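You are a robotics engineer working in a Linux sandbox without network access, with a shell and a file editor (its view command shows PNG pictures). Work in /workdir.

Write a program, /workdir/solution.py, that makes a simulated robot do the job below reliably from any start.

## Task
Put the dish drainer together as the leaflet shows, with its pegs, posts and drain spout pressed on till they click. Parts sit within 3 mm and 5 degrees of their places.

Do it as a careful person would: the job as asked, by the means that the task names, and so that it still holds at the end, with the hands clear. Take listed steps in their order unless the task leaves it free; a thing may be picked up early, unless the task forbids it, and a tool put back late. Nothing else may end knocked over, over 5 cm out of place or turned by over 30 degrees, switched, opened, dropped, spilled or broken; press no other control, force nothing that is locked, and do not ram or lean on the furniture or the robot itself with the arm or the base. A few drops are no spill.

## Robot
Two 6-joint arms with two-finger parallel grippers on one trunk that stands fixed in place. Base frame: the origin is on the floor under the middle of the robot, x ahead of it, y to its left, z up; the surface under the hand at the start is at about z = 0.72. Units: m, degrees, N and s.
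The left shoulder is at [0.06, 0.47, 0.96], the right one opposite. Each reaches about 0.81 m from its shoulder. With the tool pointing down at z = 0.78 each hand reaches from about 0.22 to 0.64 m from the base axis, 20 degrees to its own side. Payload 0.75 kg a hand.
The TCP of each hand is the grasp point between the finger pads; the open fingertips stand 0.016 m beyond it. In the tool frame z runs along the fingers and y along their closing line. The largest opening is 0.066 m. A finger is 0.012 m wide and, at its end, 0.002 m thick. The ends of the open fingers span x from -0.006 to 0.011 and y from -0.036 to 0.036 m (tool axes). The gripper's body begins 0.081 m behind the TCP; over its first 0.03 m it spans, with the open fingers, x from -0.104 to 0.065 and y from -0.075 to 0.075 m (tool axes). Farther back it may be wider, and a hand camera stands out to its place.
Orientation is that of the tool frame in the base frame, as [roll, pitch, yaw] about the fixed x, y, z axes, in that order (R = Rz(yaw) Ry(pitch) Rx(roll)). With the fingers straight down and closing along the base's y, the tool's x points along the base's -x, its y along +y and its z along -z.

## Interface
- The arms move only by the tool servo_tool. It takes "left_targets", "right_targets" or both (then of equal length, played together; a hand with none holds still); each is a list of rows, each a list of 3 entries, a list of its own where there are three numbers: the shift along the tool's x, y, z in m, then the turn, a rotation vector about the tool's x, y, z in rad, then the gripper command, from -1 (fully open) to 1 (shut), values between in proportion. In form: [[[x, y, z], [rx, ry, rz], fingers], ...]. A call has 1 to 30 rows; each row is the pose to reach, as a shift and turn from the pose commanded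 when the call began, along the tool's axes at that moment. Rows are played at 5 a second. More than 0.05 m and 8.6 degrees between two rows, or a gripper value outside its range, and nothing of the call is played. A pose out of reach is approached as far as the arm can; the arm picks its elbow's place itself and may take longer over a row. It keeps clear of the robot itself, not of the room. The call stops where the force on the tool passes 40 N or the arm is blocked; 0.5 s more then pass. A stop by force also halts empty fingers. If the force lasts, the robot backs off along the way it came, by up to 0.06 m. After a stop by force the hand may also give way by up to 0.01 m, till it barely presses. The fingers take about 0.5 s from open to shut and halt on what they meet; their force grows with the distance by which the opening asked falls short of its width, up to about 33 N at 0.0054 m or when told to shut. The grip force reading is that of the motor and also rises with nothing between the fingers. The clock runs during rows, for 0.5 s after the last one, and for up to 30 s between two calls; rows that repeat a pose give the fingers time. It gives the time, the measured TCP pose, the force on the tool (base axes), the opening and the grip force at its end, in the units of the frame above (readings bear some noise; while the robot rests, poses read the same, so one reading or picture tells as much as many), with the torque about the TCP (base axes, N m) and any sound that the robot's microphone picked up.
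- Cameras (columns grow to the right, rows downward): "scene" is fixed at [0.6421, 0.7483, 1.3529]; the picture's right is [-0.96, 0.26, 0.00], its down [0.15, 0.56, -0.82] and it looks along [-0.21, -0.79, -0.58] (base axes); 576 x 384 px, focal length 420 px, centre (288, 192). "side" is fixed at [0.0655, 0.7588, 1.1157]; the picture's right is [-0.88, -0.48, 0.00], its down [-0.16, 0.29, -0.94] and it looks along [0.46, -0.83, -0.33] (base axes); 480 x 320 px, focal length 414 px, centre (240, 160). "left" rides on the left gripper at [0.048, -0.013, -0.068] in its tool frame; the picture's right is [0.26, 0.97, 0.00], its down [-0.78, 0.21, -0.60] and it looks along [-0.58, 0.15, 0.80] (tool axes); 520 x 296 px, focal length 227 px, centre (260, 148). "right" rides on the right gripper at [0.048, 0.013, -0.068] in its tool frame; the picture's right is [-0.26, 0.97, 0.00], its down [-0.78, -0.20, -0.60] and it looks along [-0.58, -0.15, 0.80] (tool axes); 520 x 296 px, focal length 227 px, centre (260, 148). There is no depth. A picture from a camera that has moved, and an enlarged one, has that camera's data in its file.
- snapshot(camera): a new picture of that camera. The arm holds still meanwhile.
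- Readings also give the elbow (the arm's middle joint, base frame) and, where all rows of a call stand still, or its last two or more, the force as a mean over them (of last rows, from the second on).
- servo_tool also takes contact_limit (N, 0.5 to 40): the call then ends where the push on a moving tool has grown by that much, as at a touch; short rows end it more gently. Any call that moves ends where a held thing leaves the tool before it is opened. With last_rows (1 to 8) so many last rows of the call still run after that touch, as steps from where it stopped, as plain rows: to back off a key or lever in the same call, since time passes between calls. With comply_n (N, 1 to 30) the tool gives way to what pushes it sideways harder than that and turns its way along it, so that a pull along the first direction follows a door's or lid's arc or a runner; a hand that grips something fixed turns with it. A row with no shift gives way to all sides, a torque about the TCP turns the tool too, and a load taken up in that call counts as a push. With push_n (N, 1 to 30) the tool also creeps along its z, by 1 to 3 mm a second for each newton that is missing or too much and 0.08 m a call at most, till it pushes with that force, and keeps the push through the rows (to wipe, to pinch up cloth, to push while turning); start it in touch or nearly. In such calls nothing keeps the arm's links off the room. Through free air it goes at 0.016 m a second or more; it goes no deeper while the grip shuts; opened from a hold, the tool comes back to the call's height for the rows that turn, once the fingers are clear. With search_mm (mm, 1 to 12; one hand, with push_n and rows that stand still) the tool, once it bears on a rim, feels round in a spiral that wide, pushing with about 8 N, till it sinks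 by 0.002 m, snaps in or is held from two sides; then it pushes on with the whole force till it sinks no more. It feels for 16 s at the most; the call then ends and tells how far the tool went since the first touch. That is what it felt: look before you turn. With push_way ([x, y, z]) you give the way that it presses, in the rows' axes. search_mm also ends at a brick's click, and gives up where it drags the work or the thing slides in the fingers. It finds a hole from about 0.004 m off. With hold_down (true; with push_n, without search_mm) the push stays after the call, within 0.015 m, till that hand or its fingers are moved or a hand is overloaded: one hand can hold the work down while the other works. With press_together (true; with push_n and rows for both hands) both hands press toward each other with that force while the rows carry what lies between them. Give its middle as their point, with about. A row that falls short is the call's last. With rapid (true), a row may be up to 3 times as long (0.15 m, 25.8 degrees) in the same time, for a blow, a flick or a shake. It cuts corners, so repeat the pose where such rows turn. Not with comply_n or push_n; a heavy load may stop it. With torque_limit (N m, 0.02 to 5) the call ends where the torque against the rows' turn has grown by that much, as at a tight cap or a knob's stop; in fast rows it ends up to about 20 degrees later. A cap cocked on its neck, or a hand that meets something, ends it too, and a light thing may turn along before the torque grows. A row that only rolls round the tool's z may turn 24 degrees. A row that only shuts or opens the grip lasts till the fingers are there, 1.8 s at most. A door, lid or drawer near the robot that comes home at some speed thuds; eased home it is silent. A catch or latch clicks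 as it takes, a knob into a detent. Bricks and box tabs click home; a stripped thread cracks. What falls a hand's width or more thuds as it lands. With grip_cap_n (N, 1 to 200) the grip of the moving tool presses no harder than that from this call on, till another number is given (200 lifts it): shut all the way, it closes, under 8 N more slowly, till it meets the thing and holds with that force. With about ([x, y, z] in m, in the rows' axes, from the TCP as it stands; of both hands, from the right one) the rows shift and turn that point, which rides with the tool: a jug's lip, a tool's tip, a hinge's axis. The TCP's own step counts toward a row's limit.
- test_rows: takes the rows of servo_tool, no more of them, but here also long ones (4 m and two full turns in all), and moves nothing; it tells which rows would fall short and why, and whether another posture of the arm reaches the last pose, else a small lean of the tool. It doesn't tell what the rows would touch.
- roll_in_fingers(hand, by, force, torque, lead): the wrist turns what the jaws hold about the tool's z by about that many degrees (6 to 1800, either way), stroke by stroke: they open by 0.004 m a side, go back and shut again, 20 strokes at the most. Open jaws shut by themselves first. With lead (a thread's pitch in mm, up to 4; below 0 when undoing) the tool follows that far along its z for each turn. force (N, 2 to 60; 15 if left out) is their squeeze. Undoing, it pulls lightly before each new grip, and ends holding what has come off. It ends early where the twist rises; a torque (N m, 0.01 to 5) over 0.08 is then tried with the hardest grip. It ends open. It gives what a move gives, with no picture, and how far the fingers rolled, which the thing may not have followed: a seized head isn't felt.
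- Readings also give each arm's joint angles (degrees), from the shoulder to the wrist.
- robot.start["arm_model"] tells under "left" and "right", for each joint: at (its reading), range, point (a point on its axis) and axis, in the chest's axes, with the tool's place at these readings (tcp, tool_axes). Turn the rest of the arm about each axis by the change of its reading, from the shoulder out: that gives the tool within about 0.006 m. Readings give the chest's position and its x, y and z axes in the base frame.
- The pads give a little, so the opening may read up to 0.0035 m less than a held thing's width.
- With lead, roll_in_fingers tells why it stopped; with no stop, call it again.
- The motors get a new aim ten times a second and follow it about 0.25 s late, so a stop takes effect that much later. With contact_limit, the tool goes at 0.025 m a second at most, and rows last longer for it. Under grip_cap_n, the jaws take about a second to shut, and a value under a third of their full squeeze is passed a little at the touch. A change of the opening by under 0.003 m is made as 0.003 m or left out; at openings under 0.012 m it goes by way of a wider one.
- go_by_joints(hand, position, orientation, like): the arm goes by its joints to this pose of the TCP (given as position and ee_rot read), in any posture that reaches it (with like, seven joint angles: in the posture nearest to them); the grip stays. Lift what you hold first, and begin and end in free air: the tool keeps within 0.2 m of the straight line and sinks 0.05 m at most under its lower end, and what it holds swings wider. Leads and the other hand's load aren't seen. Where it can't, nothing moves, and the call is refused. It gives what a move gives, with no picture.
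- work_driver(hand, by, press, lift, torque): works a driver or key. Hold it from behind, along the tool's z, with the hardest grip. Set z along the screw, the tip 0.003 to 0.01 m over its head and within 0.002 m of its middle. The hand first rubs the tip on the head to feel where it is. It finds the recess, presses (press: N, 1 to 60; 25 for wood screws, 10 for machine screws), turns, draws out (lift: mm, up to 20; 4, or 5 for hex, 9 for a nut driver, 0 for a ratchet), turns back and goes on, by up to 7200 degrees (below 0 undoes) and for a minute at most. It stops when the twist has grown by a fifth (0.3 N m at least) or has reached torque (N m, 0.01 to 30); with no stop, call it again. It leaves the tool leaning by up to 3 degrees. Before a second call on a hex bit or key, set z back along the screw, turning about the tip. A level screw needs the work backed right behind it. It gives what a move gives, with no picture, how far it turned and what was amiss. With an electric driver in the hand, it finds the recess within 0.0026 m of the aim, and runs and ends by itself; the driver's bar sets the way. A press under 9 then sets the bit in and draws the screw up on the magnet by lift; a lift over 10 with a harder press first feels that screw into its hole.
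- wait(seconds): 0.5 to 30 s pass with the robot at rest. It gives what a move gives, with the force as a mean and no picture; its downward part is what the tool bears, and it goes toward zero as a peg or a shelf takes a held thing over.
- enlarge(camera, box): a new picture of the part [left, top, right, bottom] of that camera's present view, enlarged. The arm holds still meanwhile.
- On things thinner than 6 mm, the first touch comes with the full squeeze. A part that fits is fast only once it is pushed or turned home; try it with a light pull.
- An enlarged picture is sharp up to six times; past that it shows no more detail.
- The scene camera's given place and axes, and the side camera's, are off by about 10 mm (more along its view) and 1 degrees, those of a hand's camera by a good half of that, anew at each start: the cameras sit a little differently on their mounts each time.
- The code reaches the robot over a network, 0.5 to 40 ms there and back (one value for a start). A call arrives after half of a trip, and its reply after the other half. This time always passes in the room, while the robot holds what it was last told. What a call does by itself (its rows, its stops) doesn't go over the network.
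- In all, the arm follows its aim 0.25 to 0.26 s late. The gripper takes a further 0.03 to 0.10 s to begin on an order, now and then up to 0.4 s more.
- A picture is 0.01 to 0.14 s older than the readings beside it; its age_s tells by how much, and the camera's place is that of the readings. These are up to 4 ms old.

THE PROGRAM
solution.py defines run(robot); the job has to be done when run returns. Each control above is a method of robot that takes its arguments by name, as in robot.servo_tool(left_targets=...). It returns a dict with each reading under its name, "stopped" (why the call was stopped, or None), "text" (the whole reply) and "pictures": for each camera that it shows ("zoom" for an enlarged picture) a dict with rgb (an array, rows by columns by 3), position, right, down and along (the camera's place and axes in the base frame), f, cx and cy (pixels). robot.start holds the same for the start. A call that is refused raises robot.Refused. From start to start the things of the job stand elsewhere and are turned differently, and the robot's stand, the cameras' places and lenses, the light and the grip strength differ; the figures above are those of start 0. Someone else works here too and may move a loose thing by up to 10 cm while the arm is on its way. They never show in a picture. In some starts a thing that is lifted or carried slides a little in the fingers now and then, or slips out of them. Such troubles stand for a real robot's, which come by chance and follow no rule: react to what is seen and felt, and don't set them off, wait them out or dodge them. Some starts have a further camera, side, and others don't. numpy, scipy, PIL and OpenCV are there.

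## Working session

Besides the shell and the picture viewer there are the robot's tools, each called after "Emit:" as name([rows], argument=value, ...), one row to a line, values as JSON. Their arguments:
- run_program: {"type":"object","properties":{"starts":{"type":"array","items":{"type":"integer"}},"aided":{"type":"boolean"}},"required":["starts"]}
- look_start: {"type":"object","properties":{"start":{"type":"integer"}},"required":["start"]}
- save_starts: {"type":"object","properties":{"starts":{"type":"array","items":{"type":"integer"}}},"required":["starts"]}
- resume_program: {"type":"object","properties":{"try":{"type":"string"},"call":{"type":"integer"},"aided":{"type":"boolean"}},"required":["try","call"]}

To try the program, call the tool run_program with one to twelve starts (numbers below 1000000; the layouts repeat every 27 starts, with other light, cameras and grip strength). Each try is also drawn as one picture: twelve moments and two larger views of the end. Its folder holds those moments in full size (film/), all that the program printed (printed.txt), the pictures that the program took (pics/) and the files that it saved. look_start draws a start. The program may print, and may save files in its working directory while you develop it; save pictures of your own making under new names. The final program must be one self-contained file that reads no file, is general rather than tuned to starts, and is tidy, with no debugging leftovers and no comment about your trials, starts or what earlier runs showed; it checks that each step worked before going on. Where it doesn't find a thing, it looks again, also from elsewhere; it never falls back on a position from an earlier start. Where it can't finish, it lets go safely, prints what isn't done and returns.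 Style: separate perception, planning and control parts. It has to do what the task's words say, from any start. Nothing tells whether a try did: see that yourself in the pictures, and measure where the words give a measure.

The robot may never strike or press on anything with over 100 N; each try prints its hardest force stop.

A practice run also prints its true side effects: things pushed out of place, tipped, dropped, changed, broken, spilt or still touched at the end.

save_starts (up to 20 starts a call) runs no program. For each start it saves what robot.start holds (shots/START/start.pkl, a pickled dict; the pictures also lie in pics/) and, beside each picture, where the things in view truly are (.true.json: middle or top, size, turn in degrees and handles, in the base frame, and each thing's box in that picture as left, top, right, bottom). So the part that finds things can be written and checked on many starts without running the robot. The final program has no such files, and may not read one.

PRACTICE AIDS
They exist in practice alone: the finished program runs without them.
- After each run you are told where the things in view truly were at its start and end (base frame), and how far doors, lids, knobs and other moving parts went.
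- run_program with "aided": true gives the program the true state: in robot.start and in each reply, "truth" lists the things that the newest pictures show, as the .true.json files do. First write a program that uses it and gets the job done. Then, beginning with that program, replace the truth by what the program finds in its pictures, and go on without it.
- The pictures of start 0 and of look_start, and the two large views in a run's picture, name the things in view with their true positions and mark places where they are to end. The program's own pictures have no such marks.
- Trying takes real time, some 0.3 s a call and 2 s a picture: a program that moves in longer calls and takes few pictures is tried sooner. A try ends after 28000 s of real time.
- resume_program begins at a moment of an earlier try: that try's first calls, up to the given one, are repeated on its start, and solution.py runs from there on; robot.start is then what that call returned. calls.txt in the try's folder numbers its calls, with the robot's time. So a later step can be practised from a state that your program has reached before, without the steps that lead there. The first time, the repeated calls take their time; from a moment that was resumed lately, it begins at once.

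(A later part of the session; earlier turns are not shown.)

```bash
cd /workdir && cat src/p_task.py
```

```text
# =============================================================================
# Control, 3: looking round the table, and the job step by step.
# =============================================================================

LOOKOUTS = [(spot, 0.2, steep) for steep in (65, 45)
            for spot in ((0.47, 0), (0.42, 0.34), (0.5, -0.34), (0.7, 0), (0.28, -0.15), (0.28, 0.15), (0.66, 0.42),
                         (0.66, -0.42), (0.32, 0.55), (0.32, -0.55))]
OVER_LEAFLET, OVER_PARTS = 0.31, 0.18


class Lookout:
    def __init__(self, hands):
        self.hands, self.scene = hands, hands.scene
        self.given_up = []

    def face(self, points, steep, lines):
        """Turns the free hands' cameras on some points, along other lines of sight than those listed so far."""
        middle, height = points.mean(0), OVER_LEAFLET if self.scene.first("leaflet") in self.scene.missing else OVER_PARTS
        for arm in sorted(self.scene.arms, key=lambda arm: norm(arm.base.pose[:3, 3] - middle)):
            with contextlib.suppress(Trouble):
                if arm.held:
                    self.hands.rest(arm)
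                else:
                    self.hands.watch(arm, points, steep=steep * DEG, shun=lines, height=height)
                    lines.append(middle - arm.camera.pose[:3, 3])

    def photograph(self, spot, radius, steep):
        """The centre of a patch of the table, and pictures of it."""
        centre = np.r_[spot[:2], self.scene.table.pose[2, 3]]
        patch = np.mgrid[-1:1:7j, -1:1:7j, 1:3:2j].reshape(3, -1).T * (radius, radius, 0.02)
        self.face(centre + 0.7 * patch, steep, [])
        pictures = self.scene.pictures(centre + 1.3 * patch)
        self.scene.fit(pictures, 0.03)
        return centre, pictures

    def take_bearings(self):
        """Finds the tray with any one camera. Looking at it from several sides then brings them all into line."""
        scene, tray, lines = self.scene, self.scene.first("tray"), []
        for spot, radius, steep in LOOKOUTS:
            centre, pictures = self.photograph(spot, radius, steep)
            if any(scene.find(tray, strewn(rests_of(tray), centre, radius), LEVEL, [picture]) for picture in pictures):
                break
        else:
            raise Trouble("the tray isn't to be found")
        useful = set(SHOULDERS)
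        for steep in (None, 40, 75, 50):
            if steep:
                self.face(tray.points()[::20], steep, lines)
            useful.update(name for name in scene.cameras if scene.align(name, tray))
        scene.cameras = {name: camera for name, camera in scene.cameras.items() if name in useful}

    def wanted(self):
        return [thing for thing in self.scene.kit if thing in self.scene.missing and thing not in self.given_up]

    def scan(self, spot, radius, steep, anyhow):
        """Searches a patch of the table for what is missing: standing as usual, or else lying anyhow."""
        centre, pictures = self.photograph(spot, radius, steep)
        absent = []
        for thing in self.wanted():
            guesses = strewn(rests_of(thing)[:None if anyhow else 1], centre, radius)
            if thing.kind in absent or self.scene.find(thing, guesses, LEVEL, pictures):
                continue
            absent.append(thing.kind)
            if anyhow and thing.kind in SIDES_UP:
                guesses = scattered(pose(Z * 22 * MM) @ guesses, thing.shape.middle, spread((0, 0, 10), 12))
                self.scene.find(thing, guesses, FREE, pictures)

    def survey(self):
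        self.take_bearings()
        for view in LOOKOUTS:
            if self.wanted():
                self.scan(*view, anyhow=False)

    def seek(self):
        """Looks for lost things: near where they were, from several sides, and then everywhere."""
        views = [(thing.middle, radius, steep) for radius, steep in ((0.11, 65), (0.2, 65), (0.07, 40), (0.11, 80))
                 for thing in self.wanted() if thing.local[:2, 3].any()]
        for view in views + LOOKOUTS:
            if self.wanted():
                self.scan(*view, anyhow=True)
        self.given_up += self.wanted()

    def check(self):
        """Makes sure that nothing has been moved meanwhile."""
        scene = self.scene
        loose = [thing for thing in scene.things if thing.parent is scene.table and scene.family(thing)[-1].kind in KINDS]
        matches = scene.fit(scene.pictures(np.vstack([thing.points()[::5] for thing in scene.things])), 0.03)
        for thing in loose:
            if (support(matches, scene.family(thing)) or 0) < CONVINCING:
                with contextlib.suppress(Trouble):
                    self.hands.confirm(thing)
        self.seek()


class Place:
    """A seat that the leaflet shows, and the part that has been put there."""

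    def __init__(self, kind, base, seat):
        self.kind, self.base, self.seat = kind, base, seat
        self.part, self.tries, self.fast = None, 0, not KINDS[kind].clicks

    @property
    def home(self):
        return self.base.pose @ self.seat

    def offset(self, part):
        return inv(KINDS[self.kind].nearest(self.home, part.pose)) @ part.pose

    def entered(self, part):
        return KINDS[self.kind].entered(self.offset(part))

    def fits(self, part):
        """Whether the part sits well; after several tries, whether it is within the job's bounds at all."""
        offset, share = self.offset(part), 0.65 if self.tries < 6 else 0.9
        shift = norm(apply(offset, part.shape.middle) - part.shape.middle)
        turn = angle_between(offset[:3, 2], Z) if len(KINDS[self.kind].turns) > 4 else norm(rotvec(offset))
        return self.fast and shift < share * 3 * MM and turn < share * 5 * DEG


class Job:
    MOST_TRIES = 10

    def __init__(self, robot):
        self.scene = Scene(robot)
        self.planner = Planner(self.scene)
        self.hands = Hands(self.scene, self.planner)
        self.lookout = Lookout(self.hands)
        self.places = [Place(kind, self.scene.first(base), seat) for kind, base, seats in STEPS for seat in seats]

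    def held(self):
        return [arm.held for arm in self.scene.arms if arm.held]

    def spares(self, kind):
        used = [place.part for place in self.places]
        return [thing for thing in self.scene.things if thing.kind == kind and thing not in used]

    def goal(self, place):
        """The home, the way to it and the arms that may do it: for a level push the other one holds the tray."""
        axis = place.home[:3, 2]
        placers = [arm for arm in self.scene.arms if axis[2] > 0.5 or self.planner.hold(self.scene.other(arm), place.base)]
        return place.home, axis * (KINDS[place.kind].mouth + HOVER), placers

    def fetch(self, part, plan, goal):
        """Gets the part into the hand that is to put it. Gives the pose to put it in."""
        for _ in range(4):
            if part in self.held() and not plan.second:
                return plan.seat
            if part in self.held():
                self.hands.hand_over(part, plan)
                plan = plan._replace(first=plan.second, second=None)
            else:
                self.hands.take(part, plan.first)
                self.hands.lift(part)
            revised = self.planner.plan(part, *goal)
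            if revised.first and (plan.second or not revised.second):
                plan = revised
            self.hands.check_hold(part, plan.first)
        raise Trouble(f"the {part.kind} doesn't come to lie right in the hand")

    def move_aside(self, part, *onward):
        plan = self.planner.stopover(part, *onward)
        if not plan.first:
            raise Trouble(f"there is no way to handle the {part.kind}")
        self.hands.lay_down(part, self.fetch(part, plan, (plan.seat, Z * LIFT, self.scene.arms)))

    def fill(self, place):
        goal, parts = self.goal(place), self.held() or self.spares(place.kind)
        if not parts or place.base not in self.scene.things:
            raise Trouble(f"the {place.base.kind if parts else place.kind} isn't to be found")
        parts = [part for part in parts if place.entered(part)] or parts
        part, plan = min(((part, self.planner.plan(part, *goal)) for part in parts),
                         key=lambda choice: choice[1].cost + norm(choice[0].middle - place.home[:3, 3]))
        if not plan.first:
            return self.move_aside(part, *goal)
        entered, base = place.entered(part), place.base.pose
        if entered and not self.held():
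            self.hands.take(part, plan.first)
        target = KINDS[place.kind].nearest(goal[0], part.pose) if entered else self.fetch(part, plan, goal)
        fitting = Fitting(self.hands, part, place.base, inv(base) @ target)
        try:
            fitting.run()
        finally:
            place.fast |= fitting.clicked()
        self.hands.confirm(part)
        place.part = part if place.fits(part) else None

    def inspect(self):
        """Looks over the finished work, and reopens the places whose parts have shifted since."""
        tray = self.scene.first("tray")
        for arm in self.scene.arms:
            self.hands.watch(arm, tray.points()[::20] + Z * 0.04, steep=45 * DEG, height=0.16)
        self.hands.confirm(tray)
        for place in self.places:
            part, place.part = place.part, None
            self.hands.confirm(part)
            place.part = part if place.fits(part) else None

    def next_place(self):
        return next((place for place in self.places if not place.part), None)

    def work(self):
        self.lookout.survey()
        while (place := self.next_place()) and place.tries < self.MOST_TRIES:
            place.tries += 1
            try:
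                self.lookout.check()
                self.fill(place)
                if not self.next_place():
                    self.inspect()
            except Trouble as trouble:
                print(f"Trying the {place.kind} again: {trouble}")
                self.hands.recover()

    def finish(self):
        for part in self.held():
            with contextlib.suppress(Trouble):
                self.move_aside(part)
        for arm in self.scene.arms:
            with contextlib.suppress(Trouble):
                self.hands.rest(arm)
        left = [place.kind for place in self.places if not place.part]
        print("Not done: " + ", ".join(left) if left else "The drainer is put together.")


def run(robot):
    job = Job(robot)
    try:
        job.work()
    except Trouble as trouble:
        print(f"Giving up: {trouble}")
    job.finish()
```

```bash
cd /workdir && cat src/n_skill.py
```

```text
# =============================================================================
# Control, 2: taking a part, passing it on and setting it into its seat.
# =============================================================================

PINCH = pose(FINGERTIP[:3] - 7 * MM * Z)
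SLACKS_IN_HAND = spread((0.5, 0.1, 0.5), (1, 1.5, 1)), spread((3, 0.5, 3), (3, 6, 3))
SLACKS_ON_TABLE = spread(0.2, 0.05) * LEVEL, spread(4, 2) * LEVEL
SLACKS_IN_SEAT = spread(0.3, 0.5), spread(3, 5)


class Hands:
    def __init__(self, scene, planner):
        self.scene, self.planner = scene, planner
        self.drivers = {arm: Driver(scene, arm) for arm in scene.arms}
        for driver in self.drivers.values():
            driver.anchor()

    def holder(self, part):
        return next(arm for arm in self.scene.arms if arm.held is part)

    def go(self, arm, posture):
        if np.isnan(posture).any():
            raise Trouble(f"out of the {arm.side} arm's reach")
        route, other = self.planner.route(arm, posture), self.scene.other(arm)
        if not route and not other.held:
            self.drivers[other].travel(self.planner.route(other, self.planner.rest(other)) or [other.angles])
            route = self.planner.route(arm, posture)
        if not route:
            raise Trouble(f"no free way for the {arm.side} arm")
        self.drivers[arm].travel(route)

    def rest(self, arm):
        if norm(arm.angles - self.planner.rest(arm)) > 10 * DEG:
            self.go(arm, self.planner.rest(arm))

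    def make_room(self, arm, tool):
        other = self.scene.other(arm)
        hand = self.planner.moving_solids(arm, arm.angles_for(tool))
        if not other.held and hand.gap(solids_of(other.body), 0.08) < 0.08:
            self.rest(other)

    def watch(self, arm, points, busy=(), **wishes):
        posture = self.planner.viewpoint(arm, points, busy, **wishes)
        if posture is None:
            self.rest(arm)
        else:
            self.go(arm, posture)

    def glance(self, part, points=None, names=None):
        """Follows a part that may have given way in the hand. Tells whether it was seen there."""
        pictures = self.scene.pictures(part.points() if points is None else points, names)
        return self.scene.follow(part, pictures, SLACKS_IN_HAND, self.holder(part).tool.pose @ PINCH)

    def review(self, part, points=None, names=None):
        """Finds out how the part sits in the hand, even if it has slid far."""
        if self.glance(part, points, names):
            return
        scene, pinch = self.scene, self.holder(part).tool.pose @ PINCH
        pivot = (inv(part.pose) @ pinch)[:3, 3]
        guesses = pinch @ scattered(np.tile(inv(pinch) @ part.pose, (GUESSES // 3, 1, 1)), pivot, spread((7, 1, 7), (8, 30, 8)))
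        if not scene.find(part, guesses, FREE, scene.pictures(swarm(part, guesses))):
            raise Trouble(f"the {part.kind} isn't to be made out in the hand")

    def confirm(self, thing, names=None):
        """Looks whether a thing is still where it was."""
        if any(arm.held is thing for arm in self.scene.arms):
            return self.review(thing, names=names)
        level = thing.parent is self.scene.table and thing.pose[2, 2] > 0.999
        if not self.scene.follow(thing, self.scene.pictures(thing.points(), names), SLACKS_ON_TABLE if level else SLACKS_IN_SEAT):
            if names:
                return self.confirm(thing)
            self.scene.lose(thing)
            raise Trouble(f"the {thing.kind} isn't where it was")

    def grasp(self, thing, hold):
        arm, driver = hold.arm, self.drivers[hold.arm]
        self.make_room(arm, thing.pose @ hold.grasp)
        driver.opening = opening_for(hold.width)
        self.go(arm, arm.angles_for(backed(thing.pose @ hold.grasp)))
        if isinstance(thing.parent, Thing):
            self.confirm(thing.parent)
        self.confirm(thing)
        driver.slide(backed(thing.pose @ hold.grasp, 20 * MM))
        driver.settle(backed(thing.pose @ hold.grasp, 20 * MM), 2 * MM, tries=3)
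        self.confirm(thing, [arm.side])
        driver.slide(thing.pose @ hold.grasp, 7 * MM)
        driver.settle(thing.pose @ hold.grasp, 1.2 * MM, tries=5)
        driver.grip(0.0)
        if not max(hold.width - 5 * MM, EMPTY) < arm.width < hold.width + 4 * MM:
            raise Trouble(f"the fingers missed the {thing.kind}")

    def take(self, part, hold):
        """Grasps a part, which brings it midway between the fingers."""
        self.grasp(part, hold)
        pinch, aimed = hold.arm.tool.pose @ PINCH, part.pose @ hold.grasp @ PINCH
        closing = pinch[:3, 1]
        centred = shifted(part.pose, closing * (closing @ (pinch - aimed)[:3, 3]))
        self.scene.attach(part, hold.arm.tool, centred, spread((1.5, 0.4, 1.5), (2, 3, 2)), pinch)
        if part.kind == "rail":  # Grasped askew, it may turn flat against the pads.
            self.scene.belief.loosen(part, np.r_[0, 0, 0, X * hold.grasp[2, 1] * 0.7], part.pose @ pose(part.shape.middle))

    def lift(self, part):
        arm = self.holder(part)
        self.drivers[arm].creep(shifted(arm.tool.pose, Z * 20 * MM), 6 * MM)
        self.drivers[arm].slide(shifted(arm.tool.pose, Z * (LIFT - 20 * MM)))
        self.review(part)

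    def carry(self, part, target):
        arm = self.holder(part)
        self.make_room(arm, target @ inv(part.local))
        self.go(arm, arm.angles_for(target @ inv(part.local)))
        self.review(part)

    def let_go(self, arm, onto=None):
        """Opens a little at first, so that a part settles between the fingers, and backs away."""
        driver, width = self.drivers[arm], arm.width
        if arm.held:
            driver.grip(width + 5.5 * MM)
            self.scene.attach(arm.held, onto or self.scene.table, arm.held.pose, spread(1, 2))
        driver.grip(opening_for(width))
        driver.slide(backed(arm.tool.pose))

    def hand_over(self, part, plan):
        giver = self.holder(part)
        self.carry(part, plan.meeting)
        self.check_hold(part, plan.first)
        self.take(part, plan.second)
        self.let_go(giver)
        self.review(part)

    def check_hold(self, part, hold):
        step = between(hold.grasp, inv(part.local))
        if norm(step[:3]) > 7 * MM or norm(step[3:]) > 10 * DEG:
            raise Trouble(f"the {part.kind} has slid in the fingers")

    def recover(self):
        """Notes what has slipped out, and frees the hands that are shut on anything but their own part."""
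        for arm in self.scene.arms:
            if arm.held and arm.width < EMPTY:
                self.scene.lose(arm.held)
        for arm, driver in self.drivers.items():
            with contextlib.suppress(Trouble):
                if bool(arm.held) == bool(driver.opening):
                    self.let_go(arm)

    def lay_down(self, part, target):
        arm = self.holder(part)
        self.carry(part, shifted(target, Z * LIFT))
        self.drivers[arm].slide(shifted(target, Z * 8 * MM) @ inv(part.local))
        self.drivers[arm].creep(target @ inv(part.local), 2.5 * MM)
        self.let_go(arm)
        self.confirm(part)


class Fitting:
    """Setting one held part into its seat."""

    def __init__(self, hands, part, base, seat):
        self.hands, self.scene, self.part, self.base, self.seat = hands, hands.scene, part, base, seat
        self.kind, self.arm = KINDS[part.kind], hands.holder(part)
        self.driver, self.hold = hands.drivers[self.arm], Hold(self.arm, inv(part.local), self.arm.width)
        self.clicks_before = self.scene.clicks

    def home(self, height=0.0):
        return self.base.pose @ self.seat @ pose(Z * height)

    def goal(self, height):
        return self.home(height) @ inv(self.part.local)

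    def offsets(self):
        return apply(inv(self.home()) @ self.part.pose, self.kind.tips) - self.kind.tips

    def height(self):
        return self.offsets()[:, 2].mean()

    def astray(self):
        return np.linalg.norm(self.offsets()[:, :2], axis=1).max()

    def mouth_points(self):
        return np.vstack([apply(self.home(self.kind.mouth + height * MM), self.kind.tips) for height in (-10, 0, 20)])

    def entered(self):
        return self.kind.entered(inv(self.home()) @ self.part.pose)

    def clicked(self):
        return self.scene.clicks > self.clicks_before

    def glance(self, points=None, names=None):
        self.scene.belief.loosen(self.base, spread((0.2, 0.2, 0), (0, 0, 0.05)))
        self.hands.glance(self.part, points, names)

    def approach(self):
        arm, mouth = self.arm, self.kind.mouth
        postures = [arm.angles_for(tool) for tool in (self.goal(mouth + HOVER), self.goal(0), self.goal(mouth))]
        self.hands.watch(self.scene.other(arm), self.mouth_points(), postures)
        self.hands.go(arm, postures[0])
        self.hands.confirm(self.scene.first("tray"))
        self.hands.review(self.part, np.r_[self.part.points(), self.mouth_points()])
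        self.hands.check_hold(self.part, self.hold)
        self.driver.slide(self.goal(mouth + 6 * MM))

    def enter(self):
        """Pecks at the mouth: the arm's aim scatters by more than the part's play."""
        mouth, aim = self.kind.mouth, np.zeros(3)
        for _ in range(15):
            self.hands.review(self.part, self.mouth_points())
            for height in (4, 3, 2.5, 2, 2):
                if self.astray() < 0.9 * MM and mouth + 0.5 * MM < self.height() < mouth + 4.5 * MM:
                    break
                self.driver.steer(self.goal(mouth + height * MM))
                say("aim", self.arm, self.part, self.home())
            for depth in (1, 3, 6):
                self.driver.steer(shifted(self.goal(mouth - depth * MM), aim), 0)
                say("peck", self.arm, self.part, self.home())
                if self.height() < mouth - 2.5 * MM or self.astray() > 1.6 * MM:
                    break
            self.glance(self.mouth_points())
            say("seen", self.arm, self.part, self.home())
            if self.entered():
                return
            self.driver.steer(self.goal(mouth + 3 * MM))
            self.hands.check_hold(self.part, self.hold)
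        raise Trouble(f"the {self.part.kind} doesn't go in")

    def push(self, force, ahead=0.0):
        self.driver.bear(self.goal(self.height() - ahead), -force * self.home()[:3, 2], self.part.pose[:3, 3])

    def sink(self):
        force = 0
        while force < 6 and self.height() > 0.4 * MM:
            before = self.height()
            self.push(force, min(before, max(3 * MM, before / 6)))
            force = force + 2 if self.height() > before - 0.5 * MM else max(force - 1, 0)
            say(f"sink {force}", self.arm, self.part, self.home())
        self.glance()
        say("sunk", self.arm, self.part, self.home())

    def press(self):
        """Presses till the part clicks. The other hand holds the tray against a level push."""
        axis, helper = self.home()[:3, 2], self.hands.drivers[self.scene.other(self.arm)]
        level = axis[2] < 0.5
        if level:
            hold = self.hands.planner.hold(helper.arm, self.base)
            if not hold:
                raise Trouble("the tray can't be held")
            self.push(0)
            self.hands.grasp(self.base, hold)
        stay = helper.arm.tool.pose

        def bear(force):
            if level:
                helper.bear(stay, max(force - 4, 0) * axis - min(force, 6) * Z, stay[:3, 3])
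            self.push(force)

        force = 5
        while not self.clicked() and force < 45 and norm(self.arm.force) < 34:
            force += 3.5
            bear(force)
            if level:
                self.scene.belief.loosen(self.base, spread((3, 3, 0), (0, 0, 1)))
            self.glance(names=SHOULDERS)
            say(f"press {force} {self.base.pose[:2,3]/MM} {yaw_of(self.base.pose)/DEG:.1f} {helper.arm.force}", self.arm, self.part, self.home())
        if level:
            for force in np.linspace(force, 0, 5)[1:]:
                bear(force)
            self.hands.let_go(helper.arm)
            self.scene.belief.loosen(self.base, spread((3, 3, 0), (0, 0, 1)))
            self.glance(self.base.points())

    def withdraw(self):
        out = self.kind.mouth + HOVER - self.height()
        if out > 0 and self.astray() < 15 * MM:
            self.driver.creep(shifted(self.arm.tool.pose, self.home()[:3, 2] * out), 5 * MM)

    def run(self):
        """A part that has entered is never pulled back: it may bind and take the light tray along."""
        try:
            if not self.entered():
                self.approach()
                self.enter()
            self.sink()
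            if self.kind.clicks:
                self.press()
            self.push(0)
        except Trouble:
            if not self.entered():
                self.withdraw()
                raise
        self.hands.let_go(self.arm, self.base)
        self.hands.recover()
```

```bash
cd /workdir && cat src/g_scene.py src/j_parts.py src/m_control.py
```

```text
# =============================================================================
# Perception, 4: the arms as they truly stand, and looking at things.
# =============================================================================

TABLE_HEIGHT = 0.72
WIDEST = 0.066
SLACK = spread(0.4, 0.1)
CONVINCING, DOUBTFUL = 0.55, 0.36


class Trouble(Exception):
    """A step did not work."""


def read_pose(reply, side):
    return pose(reply[side + "_position"], Rotation.from_euler("xyz", reply[side + "_ee_rot"], True).as_matrix())


def camera_pose(shot):
    u, _, v = np.linalg.svd(np.array([shot["right"], shot["down"], shot["along"]]).T)
    return pose(shot["position"], u @ v)


class Arm:
    """An arm's readings, and the chain of estimated errors that leads from them to its true pose."""

    def __init__(self, side, belief, start):
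        self.side, self.belief = side, belief
        self.base = belief.track(Frame(SHOULDERS[side]), spread(6, 0.5))
        self.joints = belief.track(Joints(self.base), np.array([0.6, 0.6, 0.6, 2, 2, 2]) * DEG)
        self.tool = belief.track(Frame(pose(), self.joints), SLACK)
        mount = inv(read_pose(start, side)) @ camera_pose(start["pictures"][side])
        self.camera = belief.track(Frame(mount, self.tool), spread(5, 0.6))
        self.fingers = [Thing(kind, pose(), self.tool) for kind in ("finger", "thumb")]
        self.limbs = [Thing(kind, pose(), self.base) for kind in ("upper arm", "forearm")]
        self.body = self.fingers + self.limbs + [Thing(side + " palm", pose(), self.tool)]
        self.held = None
        self.read(start)

    @property
    def angles(self):
        return self.joints.angles

    def read(self, reply):
        self.joint_readings = list(reply[self.side + "_joint angles"])
        angles = np.delete(self.joint_readings, 2) * DEG
        if self.side == "left":
            angles *= (-1, 1, 1, -1, 1, -1)
        # The tool's pose is told more finely than the joints are.
        tool, weights = tool_pose(angles), 1 / spread(0.04, 0.03)
        J = jacobian(angles, tool[:3, 3]) * weights[:, None]
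        error = between(tool, inv(SHOULDERS[self.side]) @ read_pose(reply, self.side)) * weights
        angles += np.linalg.solve(J.T @ J + np.eye(6) / (0.04 * DEG) ** 2, J.T @ error)

        keep = math.exp(-norm(angles - self.angles) / (25 * DEG))
        self.joints.read(angles)
        self.tool.local = nudged(pose(), keep * between(pose(), self.tool.local))
        self.belief.loosen(self.tool, SLACK * math.sqrt(1 - keep ** 2), keep=keep)
        self.width, self.force = reply[self.side + "_gripper_width"], np.array(reply[self.side + "_ft_force"])
        for finger, sign in zip(self.fingers, SIGNS):
            finger.local = pose(sign * Y * self.width / 2)
        links = link_frames(angles + self.joints.offsets)
        self.limbs[0].local, self.limbs[1].local = links[1], links[3]

    def angles_for(self, tools):
        return solve_joints(inv(self.base.pose) @ tools @ inv(self.tool.local)) - self.joints.offsets

    def tool_at(self, angles):
        return self.base.pose @ tool_pose(angles + self.joints.offsets) @ self.tool.local


class Scene:
    """All that is known of the robot and the things on the table."""

    def __init__(self, robot):
        self.robot, self.belief = robot, Belief()
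        self.shots = robot.start["pictures"]
        self.table = self.belief.track(Frame(pose(Z * TABLE_HEIGHT)), spread((0, 0, 8), 0))
        self.platform = Thing("platform", pose())
        self.arms = [Arm(side, self.belief, robot.start) for side in SHOULDERS]
        self.cameras = {arm.side: arm.camera for arm in self.arms}
        for name in ("scene", "side"):
            if name in self.shots:
                self.cameras[name] = self.belief.track(Frame(camera_pose(self.shots[name])), spread((12, 12, 20), 1.2))
        self.clicks = 0
        self.kit, self.missing = [], []
        for kind, load in KIT:
            self.missing.append(Thing(kind, pose(), self.table))
            self.kit += self.missing[-1:] + [Thing(part, place, self.missing[-1]) for part, place in load]
        for thing in self.kit:
            self.belief.track(thing, spread(0.6, 1))

    def call(self, control, **arguments):
        """Works one of the robot's controls, and listens meanwhile."""
        try:
            reply = getattr(self.robot, control)(**arguments)
        except self.robot.Refused as refusal:
            raise Trouble(str(refusal)) from refusal
        self.clicks += len(re.findall("heard.*(?:snap|click)", reply["text"]))
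        return reply

    @property
    def things(self):
        gone = [member for thing in self.missing for member in self.family(thing)]
        return [thing for thing in self.kit if thing not in gone]

    def first(self, kind):
        return next(thing for thing in self.kit if thing.kind == kind)

    def family(self, thing):
        """The thing and all that it carries."""
        return [thing] + [member for child in self.kit if child.parent is thing for member in self.family(child)]

    def other(self, arm):
        return self.arms[arm is self.arms[0]]

    def attach(self, thing, parent, T, sigmas, about=None):
        """From now on the thing rides with another frame, at about the pose T."""
        thing.parent, thing.local = parent, inv(parent.pose) @ T
        self.belief.track(thing, sigmas, pose(thing.middle) if about is None else about)
        for arm in self.arms:
            if parent is arm.tool or arm.held is thing:
                arm.held = thing if parent is arm.tool else None

    def obstacles(self, *spared):
        return [thing for thing in self.things if thing not in spared] + [self.platform]

    def scenery(self, *spared):
        return self.obstacles(*spared) + [part for arm in self.arms for part in arm.body]

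    def shoot(self, name, points):
        """A picture that is enlarged to the points, or None if that camera sees too few of them."""
        camera, shot = self.cameras[name], self.shots[name]
        size = np.array(shot["rgb"].shape[1::-1])
        local = apply(inv(camera.pose), points)
        pixels = local[:, :2] / np.maximum(local[:, 2:], MM) * shot["f"] + (shot["cx"], shot["cy"])
        eye = camera.pose[:3, 3]
        short = (1 - solids_of(self.scenery()).cast(eye, points - eye)[0]) * np.linalg.norm(local, axis=1)
        seen = np.all((pixels > 0) & (pixels < size), 1) & (short < 25 * MM)
        if seen.mean() < 0.2:
            return None
        low, high = pixels[seen].min(0), pixels[seen].max(0)
        margin = 16 * MM * shot["f"] / local[seen, 2].mean()
        box = np.round(size * np.clip(((high - low + margin) / size).max(), 1 / 6, 1))
        corner = np.clip(np.round((low + high - box) / 2), 0, size - box)
        reply = self.call("enlarge", camera=name, box=[int(v) for v in np.r_[corner, corner + box]])
        return Picture(reply["pictures"]["zoom"], name, camera)

    def pictures(self, points, names=None):
        return [picture for picture in (self.shoot(name, points) for name in names or self.cameras) if picture]

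    def close_ups(self, thing, names=None):
        """Pictures of a thing and, if it is long, of its ends."""
        pictures = self.pictures(np.vstack([member.points() for member in self.family(thing)]), names)
        along = (thing.shape.points - thing.shape.middle)[:, thing.shape.length_axis]
        for sign in SIGNS if along.max() > 0.15 else ():
            pictures += self.pictures(thing.points()[sign * along > 0.1], names)
        return pictures

    def fit(self, pictures, trust=1.0):
        fingers = [finger for arm in self.arms for finger in arm.fingers]
        return fit(self.belief, pictures, self.things + fingers, self.scenery(), trust)

    def fit_alone(self, thing, pictures, trust=1.0):
        family = self.family(thing)
        return fit(self.belief, pictures, family, self.scenery(*family) + family, trust)

    def try_out(self, thing, supposition, pictures):
        """How well the pictures would show the thing, if the belief were changed by a supposition."""
        with self.belief.on_trial():
            supposition()
            return support(self.fit_alone(thing, pictures), self.family(thing))

    def examine(self, thing, pictures):
        """Fits a thing to some pictures and then to their cameras' close-ups. Tells how well those bear it out."""
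        if (support(self.fit_alone(thing, pictures, 0.001), self.family(thing)) or 1) < DOUBTFUL:
            return 0
        close_ups = self.close_ups(thing, [picture.name for picture in pictures])
        self.fit_alone(thing, close_ups, 0.01)
        matches = self.fit_alone(thing, close_ups, 0.2)
        due = 0.68 if len(pictures) > 1 and thing.parent is self.table else 0.35
        return (support(matches, self.family(thing)) or 0) * min(coverage(matches, thing) / due, 1)

    def follow(self, thing, pictures, slacks, about=None):
        """Follows a thing that may have moved by one of these amounts. Tells whether it still seems to be there."""
        loosen = functools.partial(self.belief.loosen, thing, about=pose(thing.middle) if about is None else about)
        merits = [self.try_out(thing, functools.partial(loosen, slack), pictures) for slack in slacks]
        if merits[0] is None:
            loosen(slacks[0])
        elif (best := max(merit or 0 for merit in merits)) > DOUBTFUL:
            loosen(next(slack for slack, merit in zip(slacks, merits) if (merit or 0) > best - 0.025))
        else:
            return False
        self.fit(pictures)
        return True

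    def find(self, thing, guesses, freedom, pictures, anew=True):
        """Searches for a thing around the guessed poses, and believes what its close-ups bear out best."""
        family, whole = self.family(thing), Shape(BLANK)
        for member in family:
            whole.include(member.shape, inv(thing.pose) @ member.pose)
        poses = search(whole.done(), guesses, freedom, pictures, solids_of(self.scenery(*family))) if pictures else []
        if thing.kind == "cup":  # Only the ribs inside tell its sides apart.
            poses += [T @ flat_pose(0, 0, 0, math.pi / 2) for T in poses[:1]]
        outcomes = [(CONVINCING, None)]
        for T in poses:
            with self.belief.on_trial():
                if anew:
                    self.attach(thing, thing.parent, T, spread(30, 10) * freedom)
                self.belief.observe(thing, pictures[0].camera, T, spread(4, 2))
                outcomes.append((self.examine(thing, pictures), self.belief.saved()))
        best = max(outcomes, key=lambda outcome: outcome[0])[1]
        if best:
            self.belief.restore(best)
            self.missing = [other for other in self.missing if other is not thing]
        return bool(best)

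    def align(self, name, thing):
        """Searches one camera's picture for a known thing, which tells how that camera truly stands."""
        doubt = self.belief.doubt(thing, self.cameras[name])
        guesses = thing.pose @ scattered(np.tile(pose(), (GUESSES // 2, 1, 1)), np.zeros(3), 1.3 * doubt)
        return norm(doubt[:3]) < 1.5 * MM or self.find(thing, guesses, FREE, self.pictures(swarm(thing, guesses), [name]), anew=False)

    def lose(self, thing):
        self.attach(thing, self.table, thing.pose, spread(1, 1))
        for member in self.family(thing)[1:]:
            self.belief.loosen(member, spread(0.5, 3))
        if thing not in self.missing:
            self.missing.append(thing)


# =============================================================================
# Planning, 1: how each kind of part may be held, and where it belongs.
# =============================================================================

FINGERTIP = np.array([3 * MM, 0, 15.55 * MM, 1])
WRIST = np.array([0, 0, -HAND, 1])


def grasps(point, closing, width, cost=0.0, beyond=10, tilts=range(0, 360, 10)):
    """All ways to close along a line on a point (mm), with the fingertips so far beyond it."""
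    return [(pose(np.multiply(point, MM), turn_onto(Y, closing) @ rot(Y * tilt * DEG))
             @ pose(beyond * MM * Z - FINGERTIP[:3]), width * MM, cost) for tilt in tilts]


def rail_grasps():
    """Across the rail anywhere along it, also askew, with the fingertips just clear of the table."""
    for along, roll, tilt in itertools.product(range(-147, 148, 21), range(-25, 26, 5), range(-60, 61, 10)):
        height = max(4 - abs(roll) / 6, 1.2) + 12 * abs(math.sin(roll * DEG)) + 4.5 * abs(math.sin(tilt * DEG))
        tips = pose((along * MM, 0, height * MM), rot(X * roll * DEG) @ rot(Y * (180 + tilt) * DEG))
        yield tips @ pose(-FINGERTIP[:3]), 19.6 * MM, (along / 70) ** 2 + (roll / 8) ** 2


class Kind:
    """turns: how many turns about its z look alike; mouth: how far from home it meets its seat (mm);
    tips: what has to find its way in (mm); clicks: whether it has to be pressed on."""

    def __init__(self, turns, mouth, tips, clicks, *families):
        self.turns = np.array([flat_pose(0, 0, 0, 2 * math.pi * k / turns) for k in range(turns)])
        self.mouth, self.tips, self.clicks = mouth * MM, np.array(tips) * MM, clicks
        self.grasps, self.widths, self.costs = map(np.array, zip(*itertools.chain(*families)))

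    def nearest(self, home, T):
        """Of the poses that look like home, the one nearest to T."""
        return max(home @ self.turns, key=lambda turned: turned[:3, 0] @ T[:3, 0])

    def entered(self, offset):
        """Whether a part that stands so to its home has found its way in."""
        tips = apply(offset, self.tips) - self.tips
        return np.abs(tips[:, :2]).max() < 3 * MM and tips[:, 2].max() < self.mouth - 1.5 * MM and offset[2, 2] > 0.95


KINDS = {
    "tray": Kind(1, 0, [], False, *(grasps((NIPPLE[0] + aside, 158.4, 29), sign * Y, 2.6, abs(aside) / 10, 5)
                                    for aside in (-15, 0, 15) for sign in SIGNS)),
    "hoop": Kind(2, 16.7, [(45, 0, 0), (-45, 0, 0)], False,
                 *(grasps((0, 0, 88), rot(X * roll * DEG) @ Y, 11.8, beyond=8) for roll in range(-90, 91, 10)),
                 *(grasps((sign * 45, 0, 55), closing, 5.8, 4, 6) for sign in SIGNS for closing in (X, Y))),
    "peg": Kind(24, 13.8, [(0, 0, 0)], True, grasps((0, 0, 88), Y, 15, 0.3), grasps((0, 0, 72), Y, 16),
                grasps((0, 0, 42), Y, 18, 0.3)),
    "cup": Kind(2, 12.3, [(28, 28, 0), (-28, 28, 0), (28, -28, 0), (-28, -28, 0)], False,
                *(grasps(np.cross(Z, across) * aside + Z * height, across, 56, abs(aside) / 20 + abs(height - 58) / 40)
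                  for across in (X, Y) for aside in (-13, 0, 13) for height in (62, 45, 25))),
    "divider": Kind(2, 68.5, [(0, 24, 0), (0, -24, 0)], False, grasps((0, 0, 84), X, 11.3, beyond=7),
                    grasps((0, 0, 83), Y, 26.8, 1, 3),
                    *(grasps((0, aside, height), X, 3.7, 0.5, 7) for aside in (-14, 14) for height in (62, 44))),
    "spout": Kind(24, 13.6, [(0, 0, 0)], True, grasps((0, 0, 30), Y, 16.6, 0, 6), grasps((0, 0, 30), Y, 16.6, 1, 3),
                  grasps((0, 0, 41), Y, 16.6, 1, 6), grasps((0, 0, 8), Y, 20.7, 1, 6),
                  *(grasps((0, 0, 24.85), sign * Z, 49.7, 3, 4, [0]) for sign in SIGNS)),
    "post": Kind(24, 14.4, [(0, 0, 0)], True, grasps((0, 0, 60), Y, 16), grasps((0, 0, 45), Y, 16),
                 grasps((0, 0, 24), Y, 16, 0.3)),
    "rail": Kind(2, 16.3, [(145, 0, 0), (-145, 0, 0)], False, rail_grasps()),
}


# The leaflet's steps: the kind of part, what it goes onto, and its seats there.
STEPS = (("hoop", "tray", [seat(0, y, TRAY_FLOOR) for y in HOOP_ROWS]),
         ("peg", "tray", [seat(x, y, 21) for x, y in PEG_STUDS]),
         ("cup", "tray", [seat(*CUP_FRAME[:2], TRAY_FLOOR)]),
         ("divider", "cup", [seat(0, 0, 3)]),
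         ("spout", "tray", [pose(NIPPLE * MM, turn_onto(Z, -Y))]),
         ("post", "tray", [seat(x, y, 34.2) for x, y in CORNERS]),
         ("rail", "tray", [seat(x, 0, 104.1, math.pi / 2) for x in (90, -90)]))


# =============================================================================
# Control, 1: driving an arm whose joints sag and stick.
# =============================================================================

FRICTION = np.array([0.26, 0.68, 0.33, 0.08, 0.08, 0.18]) * DEG
EMPTY = 1 * MM
STIFFNESS = np.array([100, 280, 220, 40, 100, 20])
JOINT_ENDS = np.array([[-174, -103, 12, -174, 2, -174], [174, 69.7, 177, 174, 125, 174]]) * DEG


class Driver:
    """Moves one arm. A joint stays put while its command leads it by 'sag', give or take 'band'."""

    def __init__(self, scene, arm):
        self.scene, self.arm = scene, arm
        self.command, self.anchored = arm.angles, False
        self.sag, self.band = np.zeros(6), FRICTION
        self.opening = WIDEST

    def move(self, control, **arguments):
        reply = self.scene.call(control, **arguments)
        for arm in self.scene.arms:
            arm.read(reply)
        return reply

    def anchor(self):
        """Rows count from the pose last commanded, so this commands a known one."""
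        tool = SHOULDERS[self.arm.side] @ tool_pose(self.arm.angles + self.sag)
        self.command, self.anchored = self.arm.angles + self.sag, True
        self.move("go_by_joints", hand=self.arm.side, position=tool[:3, 3].tolist(), like=self.arm.joint_readings,
                  orientation=Rotation.from_matrix(tool[:3, :3]).as_euler("xyz", True).tolist())

    def play(self, commands):
        def in_rows(a, b):
            step = between(tool_pose(a), tool_pose(b))
            return np.linspace(a, b, int(max(norm(step[:3]) / (45 * MM), norm(step[3:]) / (8 * DEG))) + 2)[1:]

        commands = np.vstack([in_rows(a, b) for a, b in zip([self.command, *commands], commands)])
        for first in range(0, len(commands), 30):
            batch = commands[first:first + 30]
            steps = inv(tool_pose(self.command)) @ np.array([tool_pose(angles) for angles in batch])
            fingers = float(np.clip(1 - 2 * self.opening / WIDEST, -1, 1))
            rows = [[step[:3, 3].tolist(), rotvec(step).tolist(), fingers] for step in steps]
            reply = self.move("servo_tool", **{self.arm.side + "_targets": rows})
            self.command = batch[-1]
            if reply["stopped"] or "out of reach" in reply["text"]:
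                self.command, self.anchored = self.arm.angles, False
                raise Trouble(reply["stopped"] or f"the {self.arm.side} arm fell short")
            for arm in self.scene.arms:
                if arm.held and arm.width < EMPTY:
                    raise Trouble(f"the {arm.held.kind} slipped out")

    def follow(self, path, learning, load=0.0):
        """Leads the joints along a path. In free air, where they end teaches their sag and band."""
        path = np.vstack([self.arm.angles, path])
        if np.isnan(path).any():
            raise Trouble(f"out of the {self.arm.side} arm's reach")
        ways = np.tanh(np.diff(path, axis=0) / (0.06 * DEG))
        commands = np.clip(path[1:] + self.sag + self.band * ways + load, *JOINT_ENDS)
        self.play(commands)
        expected = path[0]
        for command in commands - self.sag:
            expected = np.clip(expected, command - self.band, command + self.band)
        lag = expected - self.arm.angles
        way = np.tanh((expected + self.arm.angles - 2 * path[-2]) / (0.1 * DEG))
        self.sag = np.clip(self.sag + learning * lag, -4 * DEG, 4 * DEG)
        self.band = np.clip(self.band + min(learning, 0.12) * lag * way, 0.6 * FRICTION, 1.5 * FRICTION)

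    def travel(self, corners):
        """Goes smoothly through a list of postures."""
        corners = np.vstack([self.arm.angles, corners])
        marks = np.r_[0, np.cumsum(np.linalg.norm(np.diff(corners, axis=0) / (3, 3, 4, 5.5, 5.5, 6.5), axis=1) / DEG)]
        count = int(marks[-1] * 1.25 + 3.5)
        paces = np.cumsum(np.minimum(np.minimum(np.arange(count) + 1, count - np.arange(count) - 0.5), 3))
        self.follow(np.array([np.interp(paces / paces[-1] * marks[-1], marks, column) for column in corners.T]).T, 0.7)
        if not self.anchored:
            self.anchor()

    def slide(self, goal, pace=10 * MM, learning=0.4):
        """Moves the tool along a straight line."""
        start = self.arm.tool.pose
        step = between(start, goal)
        count = int(max(norm(step[:3]) / pace, norm(step[3:]) / (3 * DEG))) + 1
        shares = np.r_[(np.arange(count) + 0.7) / count, 1]
        self.follow(self.arm.angles_for(np.array([nudged(start, step * share) for share in shares])), learning)

    def steer(self, goal, learning=0.3):
        self.follow(self.arm.angles_for(goal), learning)

    def bear(self, goal, force, point):
        """Holds a pose while pushing at a point with a force."""
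        levers = jacobian(self.arm.angles + self.arm.joints.offsets, apply(inv(self.arm.base.pose), point))[:3]
        self.follow(self.arm.angles_for(goal), 0, force @ levers / STIFFNESS)

    def miss(self, goal, points=None):
        """How far points that ride with the tool are from where the goal would have them."""
        points = np.zeros((1, 3)) if points is None else apply(inv(self.arm.tool.pose), points)
        return np.linalg.norm(apply(goal, points) - apply(self.arm.tool.pose, points), axis=1).max()

    def settle(self, goal, tolerance, points=None, tries=8):
        for _ in range(tries):
            if self.miss(goal, points) < tolerance:
                return
            self.steer(goal)

    def creep(self, goal, pace):
        """Moves along a straight line in steps, each of which makes up for the errors of the last."""
        start = self.arm.tool.pose
        step = between(start, goal)
        count = int(norm(step[:3]) / pace) + 1
        for k in range(count):
            self.steer(nudged(start, step * (k + 1) / count), 0.2)

    def grip(self, opening):
        self.opening = min(opening, WIDEST)
        self.play([self.arm.angles + self.sag] * 3)
```

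```bash
cd /workdir && cat exp/dev.py exp/main.py
```

```text
# ---------------------------------------------------------------- development only
import pickle, time, json
np.set_printoptions(precision=2, suppress=True, linewidth=220)
def draw(matches, pictures, scale=1):
    out=[]
    for p in pictures:
        im=cv2.resize(np.clip(p.rgb[:,:,::-1],0,255).astype(np.uint8),None,fx=scale,fy=scale,interpolation=cv2.INTER_CUBIC)
        for m in matches:
            if m.picture is p:
                for px,w in zip(m.pixels,m.weights):
                    cv2.circle(im,tuple(np.round((px+0.5)*scale-0.5).astype(int)),1,(0,255,0) if w>0.5 else (0,0,255),-1)
        out.append(im)
    return out
def tile(ims,cols):
    h=max(i.shape[0] for i in ims); w=max(i.shape[1] for i in ims); M=np.zeros(((len(ims)+cols-1)//cols*h,cols*w,3),np.uint8)
    for k,i in enumerate(ims): M[k//cols*h:k//cols*h+i.shape[0],k%cols*w:k%cols*w+i.shape[1]]=i
    return M
def kind_of(t): return [k for k in ('hoop','peg','post','rail','cup','divider','spout') if k in t['name']][0]
def truth_layout(start):
    tr={}
    for c in ('scene','side','left','right'):
        for t in json.load(open(f'/workdir/shots/{start%27}/pics/000_{c}.true.json'))['things']: tr[t['name'],tuple(t['centre'])]=t
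    W=[]
    for t in tr.values():
        k=kind_of(t); x,y,z=t['centre']; yaw=t['yaw']*DEG
        if k in('hoop','peg','post','divider'): T=flat_pose(x,y,0.728,0)
        elif k=='spout': T=pose((x,y,0.7295),rot(Z*yaw)@rot(Y*93*DEG))@pose(-Z*0.025)
        else: T=flat_pose(x,y,0.72,yaw+(math.pi/2 if k=='cup' else 0))
        W.append((k,T))
        if k=='divider': c=np.array([x+0.09,y-0.33,0.72])
    return [('tray',pose(c)),('peg board',pose(c+[0.07,-0.32,0])),('hoop board',pose(c+[0.05,0.282,0])),('divider stand',pose(c+[-0.09,0.33,0]))]+W
def scene_from_truth(robot,start,sig=None):
    sc=Scene(robot); W=truth_layout(start); f=f'/workdir/tmp/leaf{start%27}.pkl'
    W.append(('leaflet',W[0][1]@(pickle.load(open(f,'rb')) if os.path.exists(f) else flat_pose(.225,.04,0,0))))
    for t in sc.kit:
        i=[k for k,_ in W].index(t.kind); sc.attach(t,t.parent,W.pop(i)[1],spread(2,1)*(LEVEL if t.parent is sc.table else 0.5))
    sc.missing=[]
    return sc
def describe(arm,T):
    return f"{arm.side[0]} tilt {angle_between(T[:3,2],-Z)/DEG:.0f} roll {math.asin(T[2,1])/DEG:.0f} q {np.round(arm.angles_for(T)/DEG).astype(int).tolist()}"
def describe_plan(part,plan):
    s=describe(plan.first.arm,part.pose@plan.first.grasp)+f" at {np.round(apply(plan.first.grasp,FINGERTIP[:3]-8*MM*Z)/MM).astype(int).tolist()}"
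    last=plan.second or plan.first
    if plan.second: s+=' >> '+describe(plan.first.arm,plan.meeting@plan.first.grasp)+' | '+describe(last.arm,plan.meeting@last.grasp)+f" at {np.round(apply(last.grasp,FINGERTIP[:3]-8*MM*Z)/MM).astype(int).tolist()}"
    return s+' -> '+describe(last.arm,plan.seat@last.grasp)
import os,builtins
def print(*a,**k):
    if '/runs/' in os.getcwd():
        with open('log.txt','a') as f: builtins.print(*a,file=f)
    else: builtins.print(*a)
def start_number(): return int(os.getcwd().split('start')[-1].split('_')[0])
DBG=dict(n=0,truth={},save=True,time=0)
_fit0=fit
_pic0=Picture.__init__
def _pic(self,shot,*a): _pic0(self,shot,*a); self.raw=shot['rgb']
Picture.__init__=_pic
def fit(belief,pictures,things,scenery,*a,**k):
    m=_fit0(belief,pictures,things,scenery,*a,**k)
    if DBG['save'] and pictures and any(t.kind=='finger' for t in things):
        cv2.imwrite(f"look{DBG['n']:03d}.jpg",tile(draw(m,pictures),2))
        pickle.dump(([dict(rgb=cv2.imencode('.jpg',p.raw,[1,96])[1],f=p.f,cx=p.centre[0]+.5,cy=p.centre[1]+.5,pose=p.camera.pose) for p in pictures],[(t.kind,t.pose) for t in scenery]),open(f"look{DBG['n']:03d}.pkl",'wb')); DBG['n']+=1
    DBG['m']=m
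    return m
class Spy:
    def __init__(self,robot): self.r=robot; self.start=robot.start; self.Refused=robot.Refused; self.calls=0
    def __getattr__(self,name):
        def call(**k):
            rep=getattr(self.r,name)(**k); self.calls+=1
            DBG['last']=rep; DBG['time']=rep.get('time',DBG['time'])
            if 'truth' in rep: DBG['truth']=rep['truth']
            if name=='servo_tool':
                DBG['move']=rep
                extra=[l for l in rep['text'].split('\n') if not re.match(r'(left|right)(_| joints allow)|time|chest',l) and l.strip()]
                if extra and extra!=DBG.get('extra'): print('   TEXT',extra)
                DBG['extra']=extra
            return rep
        return call
def truth_of(thing):
    tr=DBG['truth']; tr=tr['things'] if isinstance(tr,dict) and 'things' in tr else tr
    if thing.kind=='tray': return ''
    c=[t for t in tr if kind_of(t)==thing.kind]
    if not c: return ''
    t=min(c,key=lambda t:norm(t['centre']-thing.middle))
    return f"truth-est {(t['centre']-thing.middle)/MM} tilt {t['tilt']} yaw {t['yaw']}"
def say(tag,arm,part,ref=None):
    s=f"[{DBG['time']:.0f}s L{DBG['n']-1}] {tag} w {arm.width/MM:.1f} F {np.round(arm.force)}"
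    if ref is not None:
        d=between(pose(),inv(ref)@part.pose); s+=f" off {d[:3]/MM} {d[3:]/DEG}"
    print(s,'sup %.2f'%(support(DBG['m'],[part]) or -1),truth_of(part),flush=True)

def register():
    import sys,types
    m=types.ModuleType(__name__); m.__dict__.update(globals()); sys.modules['<run_path>']=m
def checkpoint(name,robot,scene,*state):
    register(); pickle.dump(PLAYS,open('plays.pkl','wb'))
    scene.robot=None; pickle.dump((scene,)+state,open(f'ck_{name}_{robot.calls+DBG.get("calls0",0)}.pkl','wb')); scene.robot=robot
def restore(path,robot):
    register()
    state=pickle.load(open(path,'rb')); state[0].robot=robot; DBG['calls0']=int(path.split('_')[-1][:-4]); return state

PLAYS=[]
_play0=Driver.play
def _play(self,commands):
    q0=self.arm.angles; t0=DBG['time']
    try: _play0(self,commands)
    finally: PLAYS.append(dict(side=self.arm.side,q0=q0,c=np.array(commands),q=self.arm.angles,t0=t0,t=DBG['time'],F=self.arm.force,held=self.arm.held and self.arm.held.kind,tag=DBG.get('tag')))
Driver.play=_play

def stamp(): return f"[{DBG['time']:.0f}s L{DBG['n']-1}]"
def wrap_method(cls,name,after):
    f=getattr(cls,name)
    def g(self,*a,**k):
        t=time.time(); r=f(self,*a,**k); DBG['dt']=time.time()-t; after(self,r,*a,**k); return r
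    setattr(cls,name,g)
DBG['merits']=[]
def _mer(self,r,thing,sup,pictures,**k):
    DBG['merits'].append(-1 if r is None else round(float(r),2)); DBG['trial']=DBG['m']
wrap_method(Scene,'try_out',_mer)
def per_cam(m,things):
    return ' '.join(f"{n[:2]}{s:.2f}".replace('0.','.') for n in ('left','right','scene','side') for s in [support([x for x in m if x.picture.name==n],things)] if s is not None)
def _exa(self,r,thing,pictures):
    DBG['merits'].append(f"{r:.2f}"+(f"({per_cam(DBG['m'],self.family(thing))} c{coverage(DBG['m'],thing):.2f})" if r>0.3 else '')); DBG['trial']=DBG['m']
wrap_method(Scene,'examine',_exa)
def _dump(tag,pictures):
    m=DBG.get('trial') or []; ps=list({id(x.picture):x.picture for x in m}.values())[:6] or pictures
    if ps and DBG['save']: DBG['k']=DBG.get('k',0)+1; cv2.imwrite(f"miss{DBG['n']:03d}_{DBG['k']}_{tag.replace(' ','')}.jpg",tile(draw(m,ps),2))
def _find(self,r,thing,guesses,freedom,pictures,**k):
    if DBG['merits'] or r: print(stamp(),'FOUND' if r else 'no',thing.kind,*DBG['merits'],f"{np.round(thing.middle/MM).astype(int)} yaw {yaw_of(thing.pose)/DEG:.0f} up {thing.pose[2,2]:.2f}" if r and not k else '',f"{DBG['dt']:.0f}s")
    if not r and DBG['merits']: _dump(thing.kind,pictures)
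    DBG['merits']=[]
wrap_method(Scene,'find',_find)
def _follow(self,r,thing,pictures,*a):
    m=DBG['merits']
    if not r or max(m)<0.45 or m[0]<max(m)-0.025: print(stamp(),'follow',thing.kind,m,r)
    if not r: _dump(thing.kind,pictures)
    DBG['merits']=[]
wrap_method(Scene,'follow',_follow)
def before(cls,name,fn):
    f=getattr(cls,name)
    def g(self,*a,**k): fn(self,*a,**k); return f(self,*a,**k)
    setattr(cls,name,g)
before(Lookout,'scan',lambda self,spot,*a,**k: print(stamp(),'scan',np.array(spot),np.array(a),k))
before(Job,'fetch',lambda self,part,plan,goal: print(stamp(),'=====',part.kind,f'{plan.cost:.0f}',describe_plan(part,plan)))
def _filled(self,r,place):
    p=min((t for t in self.scene.kit if t.kind==place.kind),key=lambda t:norm(place.offset(t)[:3,3])); d=between(pose(),place.offset(p))
    print(stamp(),'DONE' if place.part else 'NOT YET',place.kind,d[:3]/MM,d[3:]/DEG,truth_of(p))
wrap_method(Job,'fill',_filled)
def _ck(self,place):
    self.scene.robot and checkpoint(f'{self.places.index(place)}{place.kind}',self.scene.robot,self.scene,self)
before(Job,'fill',_ck)
def run(robot):
    robot=Spy(robot); DBG['truth']=robot.start.get('truth',[]); t0=time.time()
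    try:
        if RESUME:
            job=restore(RESUME,robot)[1]; Lookout.survey=lambda self:None
        else: job=Job(robot)
        if ONLY is not None and not RESUME: job.places=[job.places[k] for k in ONLY]
        def quit(self,r):
            DBG['troubles']=DBG.get('troubles',0)+bool(sys.exc_info()[0])
            if DBG['troubles']>MAXT or job.lookout.given_up: raise RuntimeError('dev abort')
        wrap_method(Hands,'recover',quit)
        job.work(); job.finish()
    except Exception:
        import traceback; print(traceback.format_exc())
    print('real',time.time()-t0)
import sys
MAXT=6
RESUME=None
ONLY=None
```

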